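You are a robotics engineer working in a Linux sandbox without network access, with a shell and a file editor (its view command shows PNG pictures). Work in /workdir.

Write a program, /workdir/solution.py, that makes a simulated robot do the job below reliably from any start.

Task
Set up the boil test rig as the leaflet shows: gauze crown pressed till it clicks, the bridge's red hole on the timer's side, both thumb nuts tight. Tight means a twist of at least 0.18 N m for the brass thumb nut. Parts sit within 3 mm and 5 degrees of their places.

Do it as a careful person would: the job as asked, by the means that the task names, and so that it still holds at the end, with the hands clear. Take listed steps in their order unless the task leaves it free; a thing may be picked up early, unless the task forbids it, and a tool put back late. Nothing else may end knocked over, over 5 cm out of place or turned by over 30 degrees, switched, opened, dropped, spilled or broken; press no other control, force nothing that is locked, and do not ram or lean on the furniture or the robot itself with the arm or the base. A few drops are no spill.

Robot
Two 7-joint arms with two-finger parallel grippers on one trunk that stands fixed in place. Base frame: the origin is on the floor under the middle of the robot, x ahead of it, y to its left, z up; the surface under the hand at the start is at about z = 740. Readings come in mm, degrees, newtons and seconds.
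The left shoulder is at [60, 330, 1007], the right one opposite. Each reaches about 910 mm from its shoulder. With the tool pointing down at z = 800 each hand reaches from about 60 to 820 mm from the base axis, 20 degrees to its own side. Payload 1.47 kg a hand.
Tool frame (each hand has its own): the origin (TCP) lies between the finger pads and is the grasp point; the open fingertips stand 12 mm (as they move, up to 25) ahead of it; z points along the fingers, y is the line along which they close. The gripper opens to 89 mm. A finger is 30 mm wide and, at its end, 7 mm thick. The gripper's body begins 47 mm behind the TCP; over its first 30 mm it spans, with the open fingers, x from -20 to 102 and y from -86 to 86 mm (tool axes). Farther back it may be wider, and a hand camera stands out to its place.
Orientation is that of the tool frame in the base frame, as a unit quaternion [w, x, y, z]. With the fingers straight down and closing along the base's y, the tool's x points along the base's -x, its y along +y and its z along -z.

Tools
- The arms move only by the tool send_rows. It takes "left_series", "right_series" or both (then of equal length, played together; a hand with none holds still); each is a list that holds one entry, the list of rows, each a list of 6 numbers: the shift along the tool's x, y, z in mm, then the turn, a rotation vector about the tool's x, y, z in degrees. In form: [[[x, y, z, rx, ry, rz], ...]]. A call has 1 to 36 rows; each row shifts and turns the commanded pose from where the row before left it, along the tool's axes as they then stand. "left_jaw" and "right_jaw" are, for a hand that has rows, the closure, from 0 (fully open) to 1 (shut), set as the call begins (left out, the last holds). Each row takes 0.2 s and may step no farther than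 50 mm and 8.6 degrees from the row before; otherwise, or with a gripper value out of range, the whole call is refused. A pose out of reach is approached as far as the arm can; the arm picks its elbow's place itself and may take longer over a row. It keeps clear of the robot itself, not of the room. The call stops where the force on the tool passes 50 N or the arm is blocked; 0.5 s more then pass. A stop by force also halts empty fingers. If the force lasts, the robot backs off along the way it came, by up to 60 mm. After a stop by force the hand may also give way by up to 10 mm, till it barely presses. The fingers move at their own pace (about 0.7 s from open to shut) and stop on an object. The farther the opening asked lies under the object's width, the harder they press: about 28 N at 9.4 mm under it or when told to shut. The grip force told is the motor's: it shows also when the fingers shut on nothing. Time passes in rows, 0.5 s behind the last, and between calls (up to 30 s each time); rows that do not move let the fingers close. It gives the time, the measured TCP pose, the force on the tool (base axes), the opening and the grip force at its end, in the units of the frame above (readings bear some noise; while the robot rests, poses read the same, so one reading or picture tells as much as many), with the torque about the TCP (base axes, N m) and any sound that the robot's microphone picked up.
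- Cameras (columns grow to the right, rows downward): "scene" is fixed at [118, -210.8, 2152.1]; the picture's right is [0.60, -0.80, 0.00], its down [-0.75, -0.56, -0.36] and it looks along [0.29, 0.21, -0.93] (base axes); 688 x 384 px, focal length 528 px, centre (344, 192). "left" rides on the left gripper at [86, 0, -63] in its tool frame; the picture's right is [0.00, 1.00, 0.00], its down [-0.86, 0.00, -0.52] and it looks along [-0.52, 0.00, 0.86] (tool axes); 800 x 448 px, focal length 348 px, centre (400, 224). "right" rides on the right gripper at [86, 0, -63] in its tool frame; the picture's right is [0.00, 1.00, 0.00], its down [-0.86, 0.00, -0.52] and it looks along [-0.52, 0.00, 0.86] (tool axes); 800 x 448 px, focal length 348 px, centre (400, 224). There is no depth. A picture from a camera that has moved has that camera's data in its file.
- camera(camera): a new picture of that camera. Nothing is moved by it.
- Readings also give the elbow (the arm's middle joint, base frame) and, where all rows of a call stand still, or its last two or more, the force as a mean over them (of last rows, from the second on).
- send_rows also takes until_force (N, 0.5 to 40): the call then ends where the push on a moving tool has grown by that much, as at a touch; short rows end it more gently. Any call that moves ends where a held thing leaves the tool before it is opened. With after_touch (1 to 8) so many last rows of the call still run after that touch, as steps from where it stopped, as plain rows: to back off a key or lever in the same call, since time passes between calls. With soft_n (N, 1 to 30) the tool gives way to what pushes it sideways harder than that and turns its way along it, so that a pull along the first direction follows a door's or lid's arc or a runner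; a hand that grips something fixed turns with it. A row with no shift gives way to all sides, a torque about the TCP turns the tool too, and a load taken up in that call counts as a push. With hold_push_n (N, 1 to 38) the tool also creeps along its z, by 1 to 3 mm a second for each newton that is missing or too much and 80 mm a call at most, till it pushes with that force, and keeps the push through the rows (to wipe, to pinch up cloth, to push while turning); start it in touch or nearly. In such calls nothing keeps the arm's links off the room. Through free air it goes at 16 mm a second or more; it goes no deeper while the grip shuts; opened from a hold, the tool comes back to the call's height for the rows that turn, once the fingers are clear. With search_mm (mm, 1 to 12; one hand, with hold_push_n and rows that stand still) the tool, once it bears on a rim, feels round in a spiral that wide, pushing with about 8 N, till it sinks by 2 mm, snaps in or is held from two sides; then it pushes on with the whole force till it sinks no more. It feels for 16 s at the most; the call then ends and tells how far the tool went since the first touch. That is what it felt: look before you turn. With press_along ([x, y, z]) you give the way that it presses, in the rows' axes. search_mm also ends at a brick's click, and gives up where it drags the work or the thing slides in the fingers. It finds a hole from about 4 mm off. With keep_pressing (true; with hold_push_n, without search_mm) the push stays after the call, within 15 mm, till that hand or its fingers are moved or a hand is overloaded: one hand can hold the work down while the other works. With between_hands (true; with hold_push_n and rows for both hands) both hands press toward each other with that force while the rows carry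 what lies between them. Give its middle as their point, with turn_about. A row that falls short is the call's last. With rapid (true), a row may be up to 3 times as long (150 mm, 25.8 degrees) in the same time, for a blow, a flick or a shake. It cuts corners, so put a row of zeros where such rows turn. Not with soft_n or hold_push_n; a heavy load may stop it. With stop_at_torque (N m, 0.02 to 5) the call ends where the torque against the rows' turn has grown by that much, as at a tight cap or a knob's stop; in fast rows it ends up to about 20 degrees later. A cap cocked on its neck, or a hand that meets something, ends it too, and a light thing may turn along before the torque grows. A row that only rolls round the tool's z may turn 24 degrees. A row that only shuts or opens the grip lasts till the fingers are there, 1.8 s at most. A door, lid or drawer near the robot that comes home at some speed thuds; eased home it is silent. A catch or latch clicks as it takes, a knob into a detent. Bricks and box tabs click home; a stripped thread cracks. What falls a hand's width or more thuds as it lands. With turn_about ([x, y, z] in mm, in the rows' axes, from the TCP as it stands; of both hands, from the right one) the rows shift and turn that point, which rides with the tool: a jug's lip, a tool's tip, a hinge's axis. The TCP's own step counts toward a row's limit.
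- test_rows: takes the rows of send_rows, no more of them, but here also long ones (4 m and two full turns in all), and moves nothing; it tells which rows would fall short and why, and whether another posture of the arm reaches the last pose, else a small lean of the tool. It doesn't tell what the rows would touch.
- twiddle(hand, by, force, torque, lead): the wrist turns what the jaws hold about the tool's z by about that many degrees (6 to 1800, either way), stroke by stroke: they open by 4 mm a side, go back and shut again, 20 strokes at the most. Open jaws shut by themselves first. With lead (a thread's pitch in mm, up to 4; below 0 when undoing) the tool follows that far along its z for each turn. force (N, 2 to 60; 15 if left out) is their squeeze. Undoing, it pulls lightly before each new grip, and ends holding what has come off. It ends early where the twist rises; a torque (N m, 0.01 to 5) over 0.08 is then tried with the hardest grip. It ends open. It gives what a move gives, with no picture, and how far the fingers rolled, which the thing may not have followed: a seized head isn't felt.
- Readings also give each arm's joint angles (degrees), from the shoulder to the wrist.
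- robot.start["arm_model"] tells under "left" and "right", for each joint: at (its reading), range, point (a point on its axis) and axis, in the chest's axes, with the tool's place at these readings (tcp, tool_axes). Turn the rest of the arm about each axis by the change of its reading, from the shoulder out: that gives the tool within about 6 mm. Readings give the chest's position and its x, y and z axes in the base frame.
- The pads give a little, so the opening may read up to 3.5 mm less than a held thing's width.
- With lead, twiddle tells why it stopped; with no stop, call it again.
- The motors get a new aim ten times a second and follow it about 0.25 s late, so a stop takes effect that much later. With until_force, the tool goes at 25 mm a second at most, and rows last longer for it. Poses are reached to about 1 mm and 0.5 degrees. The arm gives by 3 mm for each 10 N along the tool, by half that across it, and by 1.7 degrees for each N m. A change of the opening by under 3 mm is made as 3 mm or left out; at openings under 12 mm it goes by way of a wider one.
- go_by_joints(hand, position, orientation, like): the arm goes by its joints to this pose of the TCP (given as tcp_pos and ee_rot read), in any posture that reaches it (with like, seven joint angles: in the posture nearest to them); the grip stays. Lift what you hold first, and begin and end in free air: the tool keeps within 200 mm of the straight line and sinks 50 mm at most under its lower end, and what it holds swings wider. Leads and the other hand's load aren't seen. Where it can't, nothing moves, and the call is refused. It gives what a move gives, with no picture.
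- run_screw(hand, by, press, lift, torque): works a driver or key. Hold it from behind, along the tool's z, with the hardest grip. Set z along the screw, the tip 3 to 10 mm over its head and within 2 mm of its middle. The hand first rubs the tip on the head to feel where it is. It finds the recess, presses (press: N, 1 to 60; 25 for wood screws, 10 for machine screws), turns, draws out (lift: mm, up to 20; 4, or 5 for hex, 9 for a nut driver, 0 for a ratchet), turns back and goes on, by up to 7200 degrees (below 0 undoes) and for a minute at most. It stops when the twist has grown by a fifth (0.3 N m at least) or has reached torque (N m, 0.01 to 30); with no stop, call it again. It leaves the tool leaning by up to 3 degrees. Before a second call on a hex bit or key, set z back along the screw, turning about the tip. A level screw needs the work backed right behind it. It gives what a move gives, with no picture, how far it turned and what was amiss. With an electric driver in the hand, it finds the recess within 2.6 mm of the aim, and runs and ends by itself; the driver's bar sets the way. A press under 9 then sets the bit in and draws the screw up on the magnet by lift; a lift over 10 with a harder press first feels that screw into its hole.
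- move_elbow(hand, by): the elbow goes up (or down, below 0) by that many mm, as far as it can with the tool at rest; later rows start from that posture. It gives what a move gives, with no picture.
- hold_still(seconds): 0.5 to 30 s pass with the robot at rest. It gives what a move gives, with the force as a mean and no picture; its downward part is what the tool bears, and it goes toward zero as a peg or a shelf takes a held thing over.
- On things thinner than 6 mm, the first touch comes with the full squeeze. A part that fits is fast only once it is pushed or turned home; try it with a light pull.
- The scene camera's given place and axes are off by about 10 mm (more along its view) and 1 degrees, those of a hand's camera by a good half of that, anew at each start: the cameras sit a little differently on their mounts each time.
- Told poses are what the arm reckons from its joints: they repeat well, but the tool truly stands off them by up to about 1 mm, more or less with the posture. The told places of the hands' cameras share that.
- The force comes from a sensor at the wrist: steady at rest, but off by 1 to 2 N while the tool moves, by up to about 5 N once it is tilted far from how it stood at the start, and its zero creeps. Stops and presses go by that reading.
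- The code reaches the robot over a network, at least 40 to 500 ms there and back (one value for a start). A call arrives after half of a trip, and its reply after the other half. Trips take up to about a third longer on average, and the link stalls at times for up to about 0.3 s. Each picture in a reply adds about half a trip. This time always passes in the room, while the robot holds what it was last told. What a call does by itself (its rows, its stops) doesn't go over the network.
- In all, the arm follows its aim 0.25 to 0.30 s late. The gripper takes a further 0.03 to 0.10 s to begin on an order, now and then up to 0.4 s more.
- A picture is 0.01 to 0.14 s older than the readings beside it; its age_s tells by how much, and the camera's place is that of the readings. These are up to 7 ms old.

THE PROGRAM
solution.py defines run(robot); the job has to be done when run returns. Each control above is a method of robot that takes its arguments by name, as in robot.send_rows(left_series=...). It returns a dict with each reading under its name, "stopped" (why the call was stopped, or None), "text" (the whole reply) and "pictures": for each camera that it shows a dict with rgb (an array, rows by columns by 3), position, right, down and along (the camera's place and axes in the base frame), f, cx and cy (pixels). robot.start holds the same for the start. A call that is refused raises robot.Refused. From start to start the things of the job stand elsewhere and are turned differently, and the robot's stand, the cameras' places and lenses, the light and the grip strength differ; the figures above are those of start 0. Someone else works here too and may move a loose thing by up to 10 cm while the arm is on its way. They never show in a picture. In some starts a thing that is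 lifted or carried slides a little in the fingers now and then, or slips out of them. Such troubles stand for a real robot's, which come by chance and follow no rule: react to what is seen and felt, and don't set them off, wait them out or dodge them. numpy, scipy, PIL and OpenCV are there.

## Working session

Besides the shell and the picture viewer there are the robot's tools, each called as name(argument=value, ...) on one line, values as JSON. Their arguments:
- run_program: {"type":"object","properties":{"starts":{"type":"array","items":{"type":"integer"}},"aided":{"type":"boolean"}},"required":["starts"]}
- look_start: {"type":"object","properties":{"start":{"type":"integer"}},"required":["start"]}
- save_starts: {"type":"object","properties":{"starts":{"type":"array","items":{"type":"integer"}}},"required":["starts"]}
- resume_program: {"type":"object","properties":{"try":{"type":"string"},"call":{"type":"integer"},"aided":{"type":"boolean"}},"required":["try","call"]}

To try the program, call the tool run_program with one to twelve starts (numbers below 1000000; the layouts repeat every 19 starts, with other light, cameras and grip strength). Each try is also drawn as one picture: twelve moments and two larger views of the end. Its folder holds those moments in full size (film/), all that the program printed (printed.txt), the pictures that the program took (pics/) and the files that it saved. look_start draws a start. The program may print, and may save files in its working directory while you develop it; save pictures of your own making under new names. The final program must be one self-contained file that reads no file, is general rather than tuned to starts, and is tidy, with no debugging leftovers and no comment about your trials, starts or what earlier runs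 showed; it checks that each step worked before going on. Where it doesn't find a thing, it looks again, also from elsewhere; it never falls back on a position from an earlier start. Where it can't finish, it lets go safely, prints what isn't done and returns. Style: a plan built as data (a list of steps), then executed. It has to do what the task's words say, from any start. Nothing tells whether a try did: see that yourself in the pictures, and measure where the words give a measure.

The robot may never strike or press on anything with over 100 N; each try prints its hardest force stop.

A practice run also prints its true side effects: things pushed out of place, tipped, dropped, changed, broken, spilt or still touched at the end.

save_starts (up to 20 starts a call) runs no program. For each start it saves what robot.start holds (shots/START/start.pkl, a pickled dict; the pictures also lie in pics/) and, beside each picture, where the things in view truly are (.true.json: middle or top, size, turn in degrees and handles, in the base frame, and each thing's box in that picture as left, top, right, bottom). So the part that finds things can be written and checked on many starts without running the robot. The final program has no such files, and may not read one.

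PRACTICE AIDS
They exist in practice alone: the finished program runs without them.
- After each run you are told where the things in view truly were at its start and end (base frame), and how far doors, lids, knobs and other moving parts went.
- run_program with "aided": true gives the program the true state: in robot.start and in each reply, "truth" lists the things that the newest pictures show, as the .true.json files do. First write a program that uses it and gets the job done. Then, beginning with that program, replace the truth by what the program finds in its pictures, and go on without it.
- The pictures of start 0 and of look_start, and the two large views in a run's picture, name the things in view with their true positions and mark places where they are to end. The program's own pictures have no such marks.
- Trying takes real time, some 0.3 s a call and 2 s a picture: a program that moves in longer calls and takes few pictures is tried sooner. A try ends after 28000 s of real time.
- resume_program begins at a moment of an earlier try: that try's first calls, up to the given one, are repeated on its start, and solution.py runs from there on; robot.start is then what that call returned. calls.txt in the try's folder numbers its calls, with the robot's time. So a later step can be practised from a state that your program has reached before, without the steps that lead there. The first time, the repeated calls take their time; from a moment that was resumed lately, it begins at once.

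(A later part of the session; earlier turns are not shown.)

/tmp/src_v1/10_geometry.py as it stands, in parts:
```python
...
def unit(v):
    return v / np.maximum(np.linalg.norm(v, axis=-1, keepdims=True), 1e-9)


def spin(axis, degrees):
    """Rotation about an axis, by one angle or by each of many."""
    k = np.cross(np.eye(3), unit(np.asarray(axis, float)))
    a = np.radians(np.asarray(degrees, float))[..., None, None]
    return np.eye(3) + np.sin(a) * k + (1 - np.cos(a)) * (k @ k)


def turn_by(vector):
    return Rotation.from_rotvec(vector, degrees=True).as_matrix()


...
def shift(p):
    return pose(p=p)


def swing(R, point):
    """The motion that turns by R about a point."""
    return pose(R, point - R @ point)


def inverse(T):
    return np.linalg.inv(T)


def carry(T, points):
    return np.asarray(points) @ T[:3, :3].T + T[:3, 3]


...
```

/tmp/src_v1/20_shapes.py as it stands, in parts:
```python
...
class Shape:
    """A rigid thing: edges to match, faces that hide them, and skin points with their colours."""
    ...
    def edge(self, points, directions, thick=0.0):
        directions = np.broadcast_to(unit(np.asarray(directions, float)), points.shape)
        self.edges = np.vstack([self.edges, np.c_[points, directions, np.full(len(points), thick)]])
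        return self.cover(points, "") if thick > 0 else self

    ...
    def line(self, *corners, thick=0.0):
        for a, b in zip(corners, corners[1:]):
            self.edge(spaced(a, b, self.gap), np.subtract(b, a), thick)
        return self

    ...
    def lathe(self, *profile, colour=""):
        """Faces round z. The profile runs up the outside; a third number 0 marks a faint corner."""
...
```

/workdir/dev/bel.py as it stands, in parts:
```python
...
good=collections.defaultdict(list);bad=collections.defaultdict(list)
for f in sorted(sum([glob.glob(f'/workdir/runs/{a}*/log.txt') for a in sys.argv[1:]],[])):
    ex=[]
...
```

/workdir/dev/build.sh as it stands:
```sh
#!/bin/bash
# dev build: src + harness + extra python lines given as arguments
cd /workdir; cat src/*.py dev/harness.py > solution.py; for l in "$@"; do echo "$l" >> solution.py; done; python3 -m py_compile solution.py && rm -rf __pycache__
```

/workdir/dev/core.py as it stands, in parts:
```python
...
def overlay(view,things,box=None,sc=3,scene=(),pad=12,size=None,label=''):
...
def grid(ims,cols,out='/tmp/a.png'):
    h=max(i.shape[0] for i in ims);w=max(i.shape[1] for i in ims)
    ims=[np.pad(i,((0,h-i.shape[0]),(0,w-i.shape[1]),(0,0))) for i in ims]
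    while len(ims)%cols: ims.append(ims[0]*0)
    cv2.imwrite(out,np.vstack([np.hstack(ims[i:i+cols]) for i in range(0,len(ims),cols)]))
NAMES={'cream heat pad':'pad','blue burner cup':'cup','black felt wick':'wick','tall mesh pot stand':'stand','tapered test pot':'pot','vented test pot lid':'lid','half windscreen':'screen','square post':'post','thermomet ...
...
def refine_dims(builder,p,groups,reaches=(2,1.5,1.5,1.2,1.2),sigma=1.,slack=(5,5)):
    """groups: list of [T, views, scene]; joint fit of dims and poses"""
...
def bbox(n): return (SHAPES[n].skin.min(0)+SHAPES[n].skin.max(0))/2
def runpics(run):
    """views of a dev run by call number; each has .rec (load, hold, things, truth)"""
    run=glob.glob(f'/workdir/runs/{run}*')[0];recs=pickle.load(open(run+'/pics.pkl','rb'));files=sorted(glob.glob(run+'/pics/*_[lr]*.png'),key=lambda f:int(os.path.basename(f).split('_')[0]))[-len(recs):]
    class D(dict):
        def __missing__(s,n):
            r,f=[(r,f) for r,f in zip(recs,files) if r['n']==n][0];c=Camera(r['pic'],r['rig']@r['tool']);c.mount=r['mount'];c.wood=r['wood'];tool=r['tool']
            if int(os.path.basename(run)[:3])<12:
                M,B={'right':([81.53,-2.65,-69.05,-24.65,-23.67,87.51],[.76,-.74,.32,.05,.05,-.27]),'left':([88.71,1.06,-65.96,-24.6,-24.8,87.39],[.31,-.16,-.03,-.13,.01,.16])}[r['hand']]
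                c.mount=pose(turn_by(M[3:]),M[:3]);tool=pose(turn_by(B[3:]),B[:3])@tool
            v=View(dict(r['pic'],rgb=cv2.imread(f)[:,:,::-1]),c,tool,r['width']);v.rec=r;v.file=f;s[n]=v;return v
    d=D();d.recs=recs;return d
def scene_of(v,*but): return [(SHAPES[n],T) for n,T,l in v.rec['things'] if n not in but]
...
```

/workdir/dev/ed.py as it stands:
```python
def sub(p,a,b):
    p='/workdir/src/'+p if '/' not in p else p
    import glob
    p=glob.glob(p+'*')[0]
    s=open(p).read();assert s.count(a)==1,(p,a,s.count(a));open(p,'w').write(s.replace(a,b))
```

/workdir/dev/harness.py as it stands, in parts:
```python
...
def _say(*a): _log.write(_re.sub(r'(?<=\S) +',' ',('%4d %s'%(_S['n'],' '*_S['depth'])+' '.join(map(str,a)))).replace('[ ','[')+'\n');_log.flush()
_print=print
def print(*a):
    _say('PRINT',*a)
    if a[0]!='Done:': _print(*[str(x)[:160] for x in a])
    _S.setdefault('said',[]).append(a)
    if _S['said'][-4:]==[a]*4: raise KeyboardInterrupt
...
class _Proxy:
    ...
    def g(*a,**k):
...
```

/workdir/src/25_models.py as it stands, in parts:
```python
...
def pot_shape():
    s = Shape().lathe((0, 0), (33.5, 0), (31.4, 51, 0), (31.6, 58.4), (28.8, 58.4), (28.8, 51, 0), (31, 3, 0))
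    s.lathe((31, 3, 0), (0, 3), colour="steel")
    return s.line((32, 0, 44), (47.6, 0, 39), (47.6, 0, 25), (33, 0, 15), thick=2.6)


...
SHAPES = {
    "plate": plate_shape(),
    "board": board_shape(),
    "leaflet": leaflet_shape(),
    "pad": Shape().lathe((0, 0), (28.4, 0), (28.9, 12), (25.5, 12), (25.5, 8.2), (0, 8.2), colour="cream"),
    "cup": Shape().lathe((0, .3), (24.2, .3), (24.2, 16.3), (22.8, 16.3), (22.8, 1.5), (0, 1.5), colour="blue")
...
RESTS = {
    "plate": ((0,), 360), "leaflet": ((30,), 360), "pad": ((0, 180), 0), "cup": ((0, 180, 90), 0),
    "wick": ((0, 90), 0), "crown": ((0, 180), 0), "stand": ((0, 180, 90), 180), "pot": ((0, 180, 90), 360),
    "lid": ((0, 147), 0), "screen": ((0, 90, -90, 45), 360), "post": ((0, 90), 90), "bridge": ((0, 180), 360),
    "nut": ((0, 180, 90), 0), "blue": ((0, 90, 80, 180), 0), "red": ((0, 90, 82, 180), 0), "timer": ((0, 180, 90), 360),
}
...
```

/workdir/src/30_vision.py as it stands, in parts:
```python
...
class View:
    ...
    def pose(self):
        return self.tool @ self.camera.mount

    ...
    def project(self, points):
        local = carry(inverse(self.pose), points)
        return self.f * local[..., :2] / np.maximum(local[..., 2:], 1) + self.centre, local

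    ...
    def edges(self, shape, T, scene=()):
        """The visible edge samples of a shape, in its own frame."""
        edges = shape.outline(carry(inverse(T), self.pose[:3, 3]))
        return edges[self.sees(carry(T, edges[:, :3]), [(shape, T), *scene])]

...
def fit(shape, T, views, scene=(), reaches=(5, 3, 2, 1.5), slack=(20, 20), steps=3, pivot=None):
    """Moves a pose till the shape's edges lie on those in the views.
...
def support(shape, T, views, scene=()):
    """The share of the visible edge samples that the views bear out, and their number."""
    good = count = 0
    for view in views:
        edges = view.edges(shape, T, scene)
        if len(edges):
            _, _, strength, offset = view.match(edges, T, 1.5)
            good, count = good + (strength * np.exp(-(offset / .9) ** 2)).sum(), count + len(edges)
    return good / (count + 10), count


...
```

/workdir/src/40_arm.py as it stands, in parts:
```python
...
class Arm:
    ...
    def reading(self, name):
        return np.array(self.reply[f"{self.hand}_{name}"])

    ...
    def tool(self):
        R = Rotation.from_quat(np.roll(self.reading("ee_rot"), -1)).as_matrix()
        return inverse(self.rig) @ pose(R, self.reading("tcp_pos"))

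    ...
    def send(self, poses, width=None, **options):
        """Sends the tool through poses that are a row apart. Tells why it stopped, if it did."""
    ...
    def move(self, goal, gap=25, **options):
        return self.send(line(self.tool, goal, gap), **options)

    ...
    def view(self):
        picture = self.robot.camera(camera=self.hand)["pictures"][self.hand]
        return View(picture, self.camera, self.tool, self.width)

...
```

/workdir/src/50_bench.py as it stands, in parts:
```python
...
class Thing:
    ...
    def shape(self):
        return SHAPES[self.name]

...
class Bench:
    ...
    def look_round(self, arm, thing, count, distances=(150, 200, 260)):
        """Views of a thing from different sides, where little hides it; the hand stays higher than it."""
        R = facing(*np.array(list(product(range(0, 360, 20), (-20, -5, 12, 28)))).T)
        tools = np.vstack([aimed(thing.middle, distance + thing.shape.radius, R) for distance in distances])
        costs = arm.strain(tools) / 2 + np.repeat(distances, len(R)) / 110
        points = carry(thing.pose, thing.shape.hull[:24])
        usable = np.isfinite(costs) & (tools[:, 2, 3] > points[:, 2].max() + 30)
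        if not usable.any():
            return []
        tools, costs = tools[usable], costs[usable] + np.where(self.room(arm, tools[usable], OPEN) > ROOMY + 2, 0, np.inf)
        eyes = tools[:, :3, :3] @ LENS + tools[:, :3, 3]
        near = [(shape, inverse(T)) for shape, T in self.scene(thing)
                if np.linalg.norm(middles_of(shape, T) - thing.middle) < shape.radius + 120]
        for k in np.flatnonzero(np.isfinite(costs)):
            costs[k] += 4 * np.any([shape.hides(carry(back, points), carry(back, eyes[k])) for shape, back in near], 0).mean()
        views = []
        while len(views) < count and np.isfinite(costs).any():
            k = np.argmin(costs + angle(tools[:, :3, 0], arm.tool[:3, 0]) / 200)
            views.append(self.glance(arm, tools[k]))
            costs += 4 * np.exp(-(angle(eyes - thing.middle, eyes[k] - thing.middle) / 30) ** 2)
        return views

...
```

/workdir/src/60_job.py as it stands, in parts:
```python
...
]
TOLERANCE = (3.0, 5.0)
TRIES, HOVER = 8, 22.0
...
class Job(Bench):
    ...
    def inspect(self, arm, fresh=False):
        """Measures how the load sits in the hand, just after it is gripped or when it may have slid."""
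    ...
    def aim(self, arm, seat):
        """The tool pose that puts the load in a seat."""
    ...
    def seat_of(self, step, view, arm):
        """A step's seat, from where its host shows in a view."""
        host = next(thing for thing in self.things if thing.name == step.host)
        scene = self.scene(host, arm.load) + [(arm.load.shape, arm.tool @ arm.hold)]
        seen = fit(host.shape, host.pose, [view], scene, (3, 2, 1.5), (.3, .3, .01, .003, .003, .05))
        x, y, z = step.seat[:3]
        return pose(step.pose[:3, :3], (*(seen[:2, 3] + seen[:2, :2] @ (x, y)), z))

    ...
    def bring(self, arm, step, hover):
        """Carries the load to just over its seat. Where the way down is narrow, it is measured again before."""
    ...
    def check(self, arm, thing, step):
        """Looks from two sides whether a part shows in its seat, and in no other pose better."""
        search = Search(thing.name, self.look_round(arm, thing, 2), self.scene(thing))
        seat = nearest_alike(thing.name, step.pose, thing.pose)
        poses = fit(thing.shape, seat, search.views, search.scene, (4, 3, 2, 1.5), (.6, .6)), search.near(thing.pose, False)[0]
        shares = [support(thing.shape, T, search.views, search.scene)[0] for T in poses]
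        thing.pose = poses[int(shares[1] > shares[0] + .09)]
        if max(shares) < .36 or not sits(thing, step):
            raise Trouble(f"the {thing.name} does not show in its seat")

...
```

View /tmp/a.png

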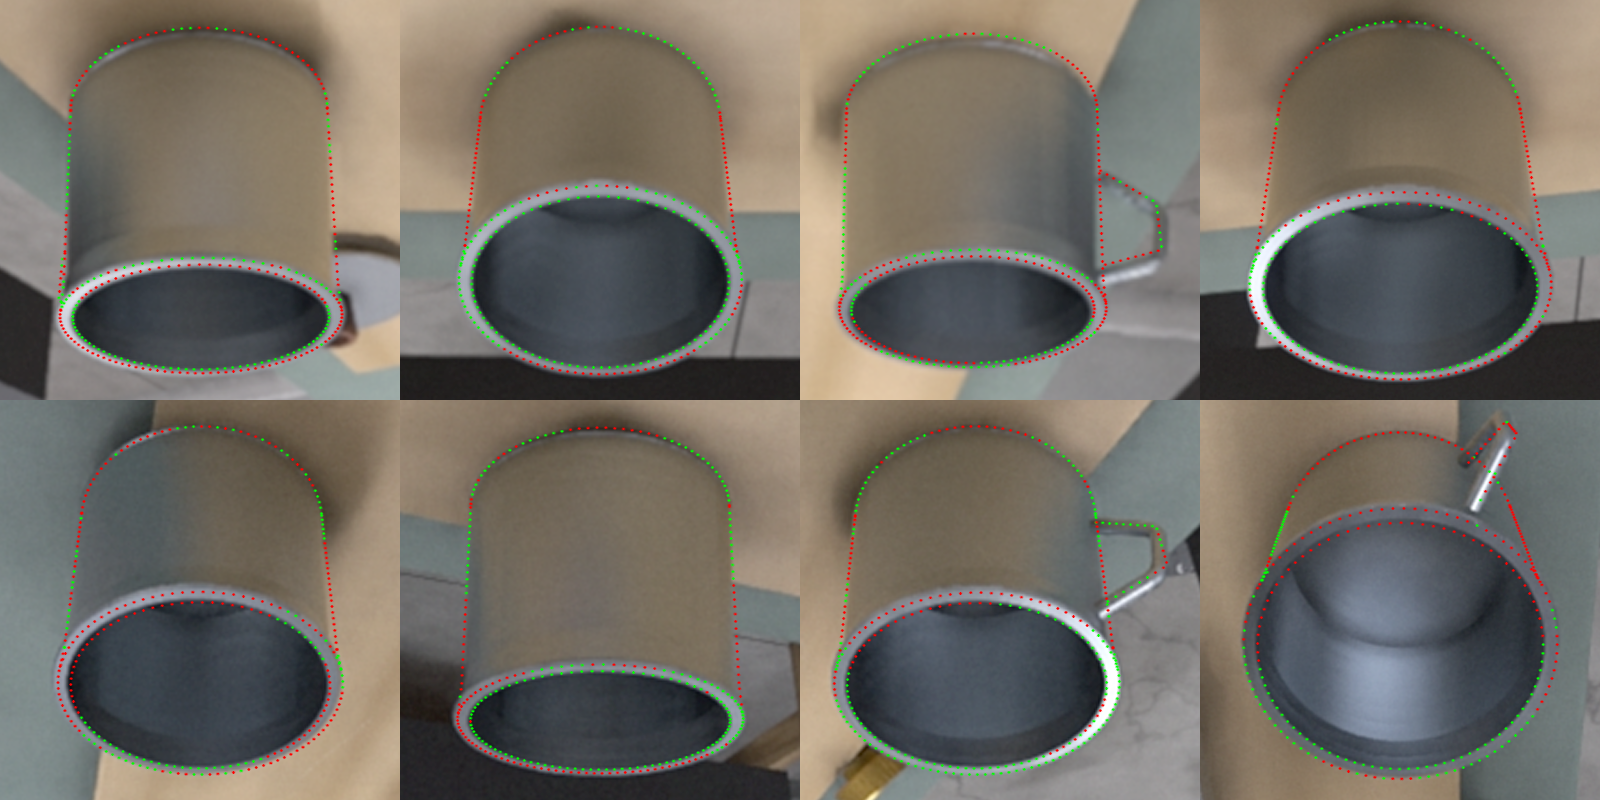

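```bash
cd /workdir; cat > /tmp/t.py <<'EOF'
exec(open('/workdir/dev/core.py').read())
ims=[];P=runpics('018_start2')
def H(v): return inverse(pose(turn_by(v[3:]),v[:3]))
for n in (509,511,514):
    v=P[n];h=v.rec['hold'];sh=SHAPES['timer']
    ims+=[overlay(v,[(sh,v.tool@U)],(280,130,520,370),2) for U in (H([-6.4,0.1,30.9,-0.1,157.7,-0.2]),H([-13.1,0.1,33.1,-0.2,132.1,-0.3]))]
grid(ims[::2]+ims[1::2],3)
EOF
OMP_NUM_THREADS=1 python3 /tmp/t.py
```

```text
(no output)
```

View /tmp/a.png

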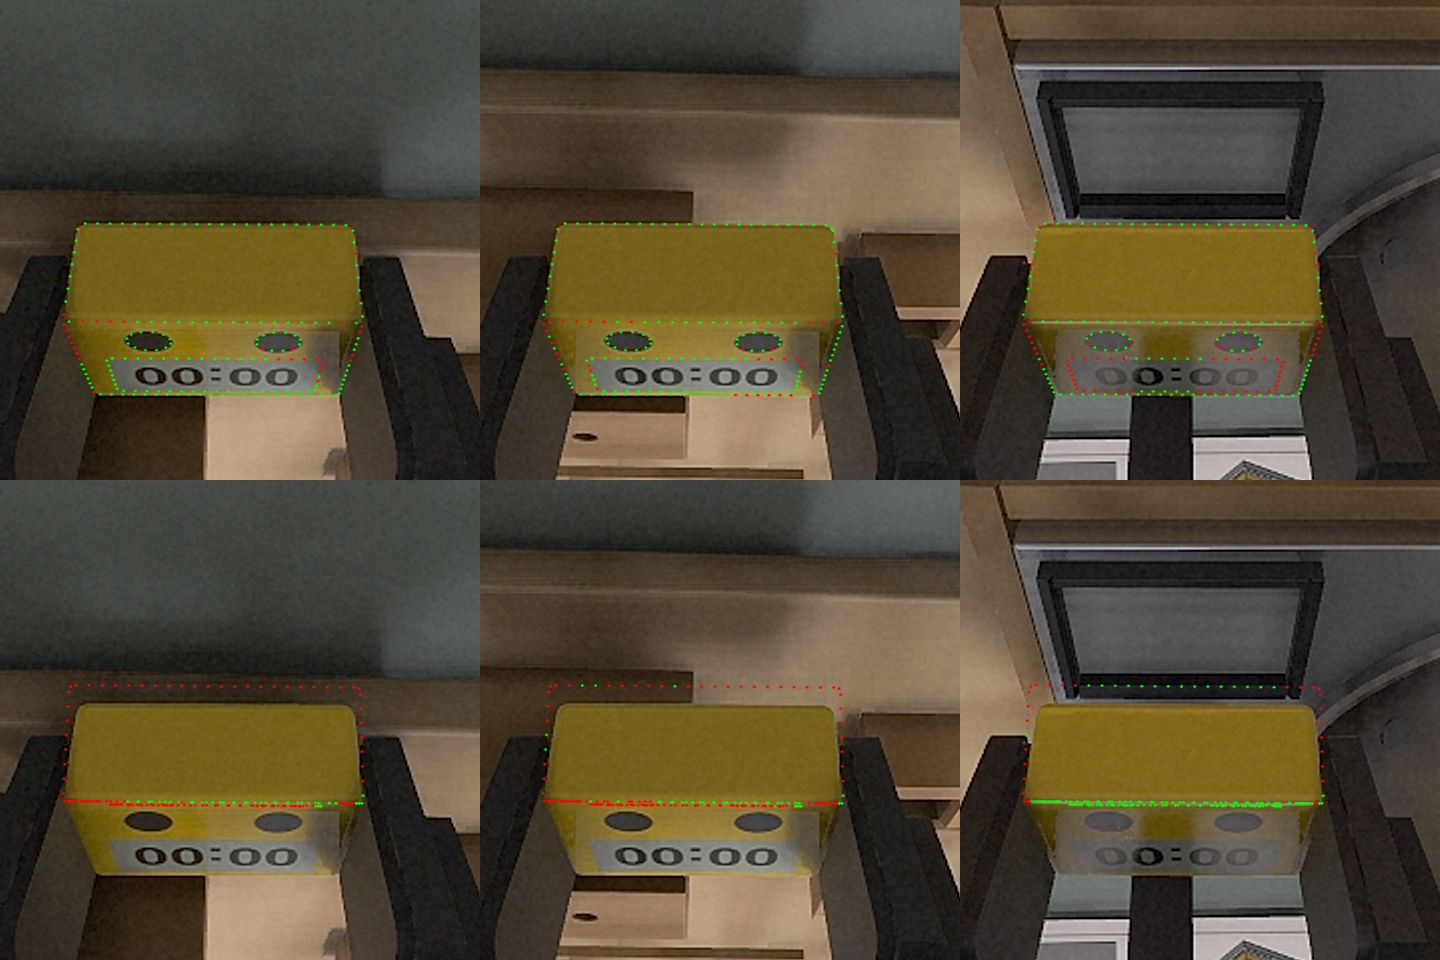

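```bash
cd /workdir; python3 - <<'EOF'
exec(open('/workdir/dev/ed.py').read())
sub('30','''    """The share of the visible edge samples that the views bear out, and their number."""''','''    """The share of the visible edge samples that the views bear out, and their number; those in a heap count once."""''')
sub('30','''            good, count = good + (strength * np.exp(-(offset / .9) ** 2)).sum(), count + len(edges)
''','''            uv, local = view.project(carry(T, edges[:, :3]))
            weight = 1 / cKDTree(uv).query_ball_point(uv, .45 * shape.gap * view.f / local[:, 2], return_length=True)
            good, count = good + weight @ (strength * np.exp(-(offset / .9) ** 2)), count + weight.sum()
''')
EOF
cat > /tmp/t.py <<'EOF'
exec(open('/workdir/dev/core.py').read())
groups=[];ims=[]
def build(r0=32,z0=44,r1=47.6,z1=39,r2=47.6,z2=25,r3=33,z3=15,th=2.6):
    s=Shape()
    pts=[(r0,0,z0),(r1,0,z1),(r2,0,z2),(r3,0,z3)]
    for a,b in zip(pts,pts[1:]): s.edge(np.array(a)+np.linspace(.1,.9,8)[:,None]*np.subtract(b,a),np.subtract(b,a),th)
    return s
for run in ('014_start0','014_start13','018_start5','018_start10','018_start2','018_start6'):
    P=runpics(run);ns=[r['n'] for r in P.recs];L=open(glob.glob(f'runs/{run}*')[0]+'/log.txt').read().split('\n')
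    a=[int(l.split()[0]) for l in L if "do 'pot" in l][0];b=[int(l.split()[0]) for l in L if "do 'lid" in l][0]
    for n in [m for m in ns if a<m<=b]:
        v=P[n];t=[t for t in v.rec['truth'] if NAMES.get(t['name'])=='pot']
        if not t or v.rec['load'] or t[0]['tilt']>1: continue
        t=t[0];R=spin(Z,t['yaw']+90);T=inverse(v.rec['rig'])@pose(R,t['centre']-R@bbox('pot'));scene=scene_of(v,'pot')
        body=Shape().lathe((0, 0), (33.5, 0), (31.4, 51, 0), (31.6, 58.4), (28.8, 58.4), (28.8, 51, 0), (31, 3, 0))
        T=fit(body,T,[v],scene,(5,3,2,1.5),(2,2,.5,.2,.2,.001))
        if len(v.edges(build(),T,scene+[(body,T)]))>15:
            groups.append([T,[v],scene+[(body,T)]])
p=dict(r0=32,z0=44,r1=47.6,z1=39,r2=47.6,z2=25,r3=33,z3=15)
for th in (2.6,3.2,3.8):
    q=refine_dims(lambda **k:build(th=th,**k),p,[list(g) for g in groups],reaches=(4,3,2,1.5,1.5),slack=(.2,.3))
print(len(groups));s=build(th=3.2,**q)
grid([overlay(g[1][0],[(s,g[0])],size=200,pad=15) for g in groups[:24]],8)
EOF
OMP_NUM_THREADS=1 python3 /tmp/t.py
```

```text
support 0.480 {'r0': 32.0, 'z0': 44.01, 'r1': 47.68, 'z1': 39.38, 'r2': 47.62, 'z2': 26.22, 'r3': 32.04, 'z3': 16.55}
support 0.442 {'r0': 31.97, 'z0': 43.9, 'r1': 47.25, 'z1': 39.06, 'r2': 47.47, 'z2': 25.92, 'r3': 32.3, 'z3': 16.09}
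support 0.409 {'r0': 31.92, 'z0': 43.75, 'r1': 47.02, 'z1': 38.73, 'r2': 47.54, 'z2': 25.5, 'r3': 32.43, 'z3': 15.91}
26
```

View /tmp/a.png

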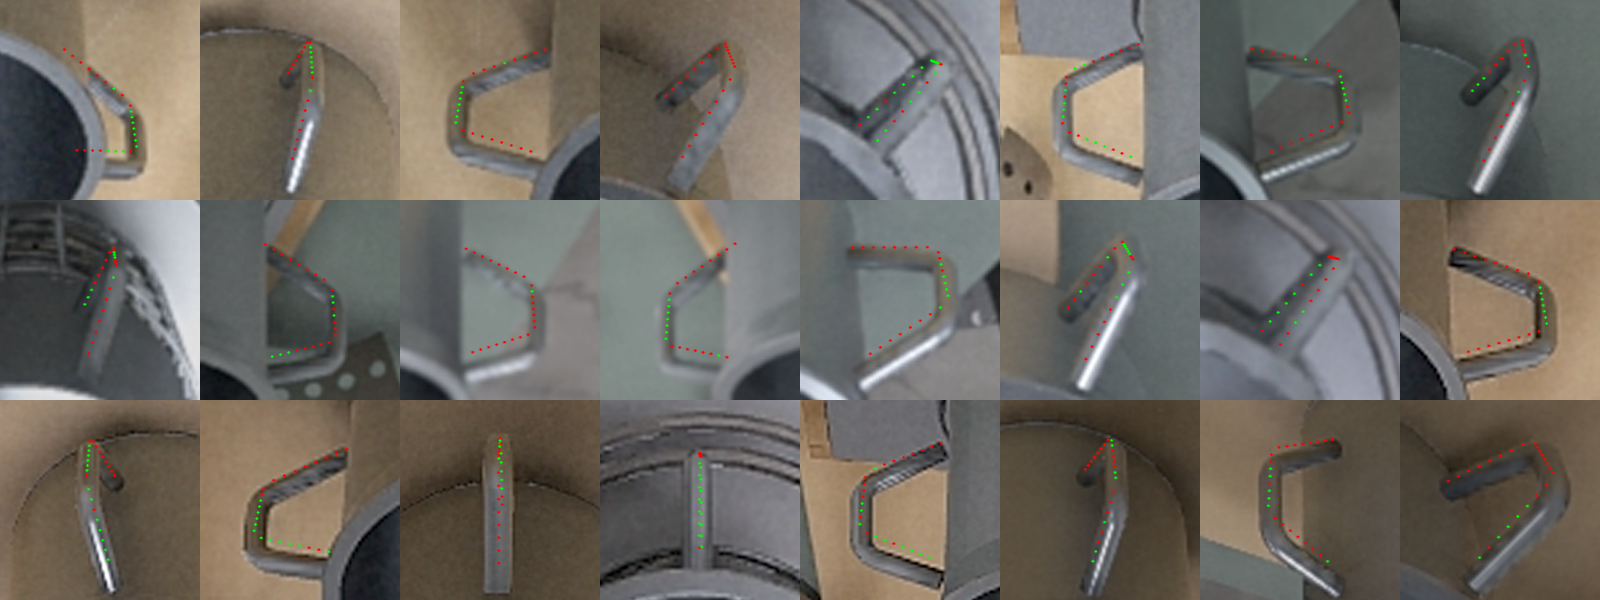

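```bash
cd /workdir; sed -i 's/^p=dict(r0=32.*/p=dict(r0=32,z0=48,r1=48,z1=42.5,r2=48,z2=27,r3=33,z3=18)/; s/for th in (2.6,3.2,3.8)/for th in (3.2,4.6,3.6,4.0)/; s/s=build(th=3.2/s=build(th=4.0/' /tmp/t.py; OMP_NUM_THREADS=1 python3 /tmp/t.py
```

```text
support 0.630 {'r0': 31.83, 'z0': 47.45, 'r1': 46.91, 'z1': 42.92, 'r2': 47.72, 'z2': 28.9, 'r3': 32.98, 'z3': 18.03}
support 0.599 {'r0': 31.95, 'z0': 47.83, 'r1': 46.27, 'z1': 43.52, 'r2': 47.77, 'z2': 29.65, 'r3': 32.84, 'z3': 18.21}
support 0.698 {'r0': 31.86, 'z0': 47.54, 'r1': 46.37, 'z1': 43.2, 'r2': 47.94, 'z2': 29.36, 'r3': 32.93, 'z3': 18.1}
support 0.715 {'r0': 31.89, 'z0': 47.64, 'r1': 46.26, 'z1': 43.38, 'r2': 47.85, 'z2': 29.5, 'r3': 32.9, 'z3': 18.13}
26
```

View /tmp/a.png

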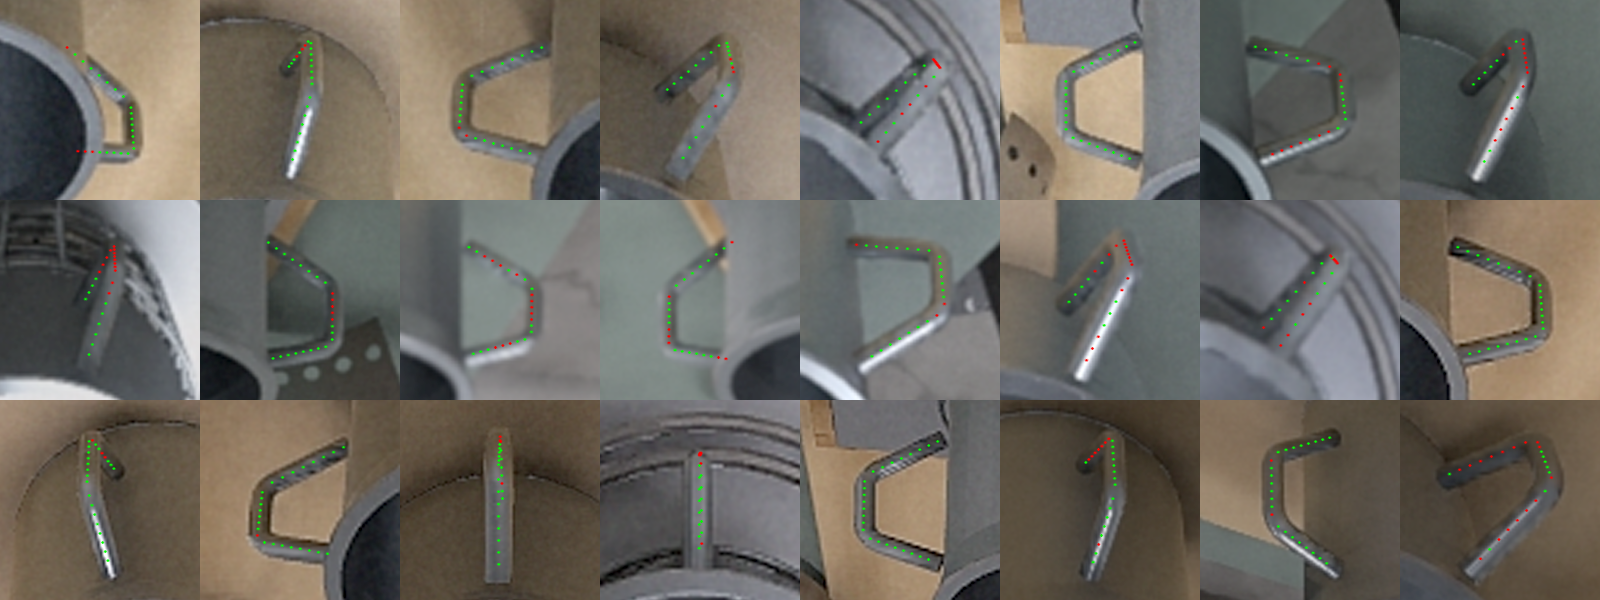

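```bash
cd /workdir; python3 - <<'EOF'
exec(open('/workdir/dev/ed.py').read())
sub('25','''    return s.line((32, 0, 44), (47.6, 0, 39), (47.6, 0, 25), (33, 0, 15), thick=2.6)''','''    s.front = X
    return s.line((32, 0, 47.6), (46.5, 0, 43.2), (47.8, 0, 29.4), (33, 0, 18.1), thick=3.9)''')
sub('50','''        near = [(shape, inverse(T))''','''        costs -= 3 * unit(eyes - thing.middle) @ thing.pose[:3, :3] @ thing.shape.front
        near = [(shape, inverse(T))''')
sub('60','shares[1] > shares[0] + .09)]','shares[1] > shares[0] + (.015 if RESTS[thing.name][1] else .09))]')
sub('60','TOLERANCE = (3.0, 5.0)','TOLERANCE = (2.7, 3.8)     # mm and degrees; the task allows a little more')
EOF
sed -n 1,16p src/20_shapes.py
cat > /tmp/x.py <<'EOF'
def _ins(job,move,step):
    arm,hover=move.arm,shift((step.entry+HOVER)*Z)
    job.bring(arm,step,hover@move.leave)
    def turn(deg,**k):
        c=(arm.tool@arm.hold)[:3,3];n=int(abs(deg)/8)+1
        arm.send([swing(spin(Z,-deg*(i+1)/n),c)@arm.tool for i in range(n)],**k)
    def pull():
        z=arm.tool[2,3];r=arm.move(shift(5*Z)@arm.tool,2,until_force=4);_say('PULL',bool(r),'%.1f'%(arm.tool[2,3]-z));return r
    view=job.inspect(arm);seat=job.seat_of(step,view,arm);base=job.aim(arm,seat);_say('J',arm.reading('joint angles'))
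    for dx,dy in ((0,0),(-1,0),(1,0),(0,1),(0,-1),(-2,0),(2,0),(0,2),(0,-2),(-3,0),(3,0),(0,3),(0,-3)):
        tool=shift((dx,dy,0))@base;_say('OFFSET',dx,dy)
        arm.move(shift(14*Z)@tool,10);total=0
        for deg in (30,60):
            arm.move(shift(-3*Z)@pose(arm.tool[:3,:3],(*arm.tool[:2,3],tool[2,3])),3,until_force=3);_say('H %.1f'%(arm.tool[2,3]-tool[2,3]),(arm.tool@arm.hold)[:3,3])
            turn(deg,hold_push_n=3);total+=deg;_say('H %.1f'%(arm.tool[2,3]-tool[2,3]),(arm.tool@arm.hold)[:3,3])
            if pull():
                arm.move(shift(-1*Z)@arm.tool);turn(-total-20)
                if pull():
                    arm.move(shift(-1*Z)@arm.tool);turn(-40)
                    if pull(): raise KeyboardInterrupt
                break
        arm.move(shift(5*Z)@arm.tool,10)
    arm.move(hover@base);job.inspect(arm)
    raise KeyboardInterrupt
Job.insert=_ins
EOF
grep "CHECKPOINT 13" runs/018_start6/log.txt
```

```text
# ---------------------------------------------------------------- shapes

class Shape:
    """A rigid thing: edges to match, faces that hide them, and skin points with their colours."""

    def __init__(self, gap=2.0, span=180.0, backdrop=False):
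        self.gap, self.span = gap, span
        self.backdrop = backdrop          # other things may lie on it or in front of it
        self.edges = np.zeros((0, 7))     # point, direction, thickness of a wire (below 0: a fine detail)
        self.walls = np.zeros((0, 4))     # radius, height, slope and thickness of round outlines
        self.cones = np.zeros((0, 4))     # faces round z, from (r, z) to (r, z)
        self.boxes = np.zeros((0, 2, 3))
        self.skin = np.zeros((0, 3))
        self.paint = np.zeros(0, "U8")

    @cached_property
 417 CHECKPOINT 13
```

```bash
cd /workdir; python3 - <<'EOF'
exec(open('/workdir/dev/ed.py').read())
sub('20','''        self.edges = np.zeros((0, 7)) ''','''        self.front = np.zeros(3)          # the side from which it is best seen, if there is one
        self.edges = np.zeros((0, 7)) ''')
EOF
dev/build.sh 'RESUME="018_start6/ck13.pkl"'; cat /tmp/x.py >> solution.py
```

```text
(no output)
```

resume_program(try="018_start6", call=417, aided=true)

```text
start 6: the program ran to its end; ended at 1400 s after 85 calls; force stops 0; side effects: br nut0 is still touched; picture: runs/019_start6/film.png
truly, at the start (base frame, mm): cream heat pad middle [437.0, 218.0, 758.0], turned 11.0 degrees; blue burner cup middle [495.0, 450.0, 755.0], turned -22.0 degrees; black felt wick middle [371.0, 416.0, 758.0], turned -172.0 degrees; tall mesh pot stand middle [524.0, 337.0, 784.0], turned 26.0 degrees; tapered test pot middle [464.0, -133.0, 781.0], turned -5.0 degrees; vented test pot lid middle [410.0, -272.0, 764.0], turned 167.0 degrees; half windscreen middle [666.0, 333.0, 794.0], turned 17.0 degrees; half windscreen middle [741.0, -27.0, 782.0], turned -91.0 degrees; square post middle [530.0, -205.0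, 831.0], turned -90.0 degrees; square post middle [530.0, -275.0, 831.0], turned -90.0 degrees; thermometer bridge middle [485.0, 50.0, 757.0], turned -90.0 degrees; blue dial thermometer middle [572.0, -297.0, 761.0], turned -5.0 degrees; red dial thermometer middle [671.0, -290.0, 810.0], turned -90.0 degrees; yellow timer middle [496.0, -321.0, 761.0], turned 12.0 degrees; gauze crown middle [557.0, 211.0, 760.0], turned 89.0 degrees; brass thumb nut middle [367.0, 212.0, 747.0], turned 5.0 degrees
truly, at the end (base frame, mm): cream heat pad middle [615.0, 50.0, 768.0], turned 18.0 degrees; tall mesh pot stand middle [616.0, 50.0, 794.0], turned -90.0 degrees; tapered test pot middle [624.0, 49.0, 847.0], turned -92.0 degrees; vented test pot lid middle [616.0, 49.0, 882.0], turned 104.0 degrees; half windscreen middle [647.0, 50.0, 804.0], turned -90.0 degrees; half windscreen middle [584.0, 50.0, 804.0], turned 90.0 degrees; square post middle [615.0, 145.0, 841.0], turned -1.0 degrees; square post middle [615.0, -45.0, 841.0], turned -90.0 degrees; thermometer bridge middle [616.0, 51.0, 907.0], turned -90.0 degrees; blue dial thermometer middle [573.0, -298.0, 761.0], turned -2.0 degrees; red dial thermometer middle [671.0, -290.0, 810.0], turned -90.0 degrees; yellow timer middle [496.0, -321.0, 761.0], turned 12.0 degrees; brass thumb nut middle [616.0, -46.0, 927.0], turned -33.0 degrees; brass thumb nut middle [615.0, 145.0, 919.0], turned -47.0 degrees; test rig base middle [615.0, 50.0, 771.0], turned -90.0 degrees; boil test project board middle [545.0, 50.0, 771.0], turned -90.0 degrees
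calls 502 sim 1400 real 1316 cpu 6
```

```bash
cd /workdir; grep -n 'OFFSET\|PULL\|H \|seat_of\|J ' runs/019_start6/log.txt | cut -c1-220 | head -80; cat /tmp/x.py | head -80
```

```text
27: 435 < seat_of [0.9 -94.6 150. 0. 0. 0. ] 
28: 435 J [31.6 31.9 -6.7 71.3 3.7 77.3 40.2]
29: 435 OFFSET 0 0
31: 437 H 6.0 [0.8 -94.4 156. ]
33: 438 H 5.8 [0.9 -94.3 155.8]
35: 439 PULL False 1.7
37: 440 H 5.9 [1.6 -95.1 155.9]
39: 441 H 5.5 [1.1 -94.4 155.5]
41: 442 PULL True 0.5
44: 445 PULL False 4.9
46: 446 OFFSET -1 0
48: 448 H 6.0 [0.7 -94.4 156. ]
50: 449 H 5.7 [0.2 -94.5 155.7]
52: 450 PULL True 0.8
55: 453 PULL False 5.1
57: 454 OFFSET 1 0
59: 456 H 6.5 [2.3 -93.6 156.5]
61: 457 H 6.6 [2.7 -93.8 156.6]
63: 458 PULL False 3.0
65: 459 H 6.1 [2. -93.9 156.1]
67: 460 H 5.9 [2.3 -94. 155.9]
69: 461 PULL True 0.7
72: 464 PULL False 4.8
74: 465 OFFSET 0 1
76: 467 H 6.5 [1.7 -92.9 156.5]
78: 468 H 5.9 [1.8 -93.4 155.9]
80: 469 PULL False 2.7
82: 470 H 6.1 [1.9 -93.5 156.1]
84: 471 H 5.9 [1.7 -93.4 155.9]
86: 472 PULL True 1.9
89: 475 PULL False 4.8
91: 476 OFFSET 0 -1
93: 478 H 6.7 [2. -95.7 156.7]
95: 479 H 6.2 [0.9 -95.1 156.2]
97: 480 PULL True 0.1
100: 483 PULL False 4.0
102: 484 OFFSET -2 0
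104: 486 H 6.3 [-0.2 -94.3 156.3]
106: 487 H 6.3 [-1. -94.4 156.3]
108: 488 PULL True 0.0
111: 491 PULL False 4.4
113: 492 OFFSET 2 0
115: 494 H 6.7 [2.7 -94.3 156.7]
117: 495 H 6.7 [2.5 -94.1 156.7]
119: 496 PULL True 0.1
122: 499 PULL True 1.3
125: 502 PULL True 0.1
def _ins(job,move,step):
    arm,hover=move.arm,shift((step.entry+HOVER)*Z)
    job.bring(arm,step,hover@move.leave)
    def turn(deg,**k):
        c=(arm.tool@arm.hold)[:3,3];n=int(abs(deg)/8)+1
        arm.send([swing(spin(Z,-deg*(i+1)/n),c)@arm.tool for i in range(n)],**k)
    def pull():
        z=arm.tool[2,3];r=arm.move(shift(5*Z)@arm.tool,2,until_force=4);_say('PULL',bool(r),'%.1f'%(arm.tool[2,3]-z));return r
    view=job.inspect(arm);seat=job.seat_of(step,view,arm);base=job.aim(arm,seat);_say('J',arm.reading('joint angles'))
    for dx,dy in ((0,0),(-1,0),(1,0),(0,1),(0,-1),(-2,0),(2,0),(0,2),(0,-2),(-3,0),(3,0),(0,3),(0,-3)):
        tool=shift((dx,dy,0))@base;_say('OFFSET',dx,dy)
        arm.move(shift(14*Z)@tool,10);total=0
        for deg in (30,60):
            arm.move(shift(-3*Z)@pose(arm.tool[:3,:3],(*arm.tool[:2,3],tool[2,3])),3,until_force=3);_say('H %.1f'%(arm.tool[2,3]-tool[2,3]),(arm.tool@arm.hold)[:3,3])
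            turn(deg,hold_push_n=3);total+=deg;_say('H %.1f'%(arm.tool[2,3]-tool[2,3]),(arm.tool@arm.hold)[:3,3])
            if pull():
                arm.move(shift(-1*Z)@arm.tool);turn(-total-20)
                if pull():
                    arm.move(shift(-1*Z)@arm.tool);turn(-40)
                    if pull(): raise KeyboardInterrupt
                break
        arm.move(shift(5*Z)@arm.tool,10)
    arm.move(hover@base);job.inspect(arm)
    raise KeyboardInterrupt
Job.insert=_ins
```

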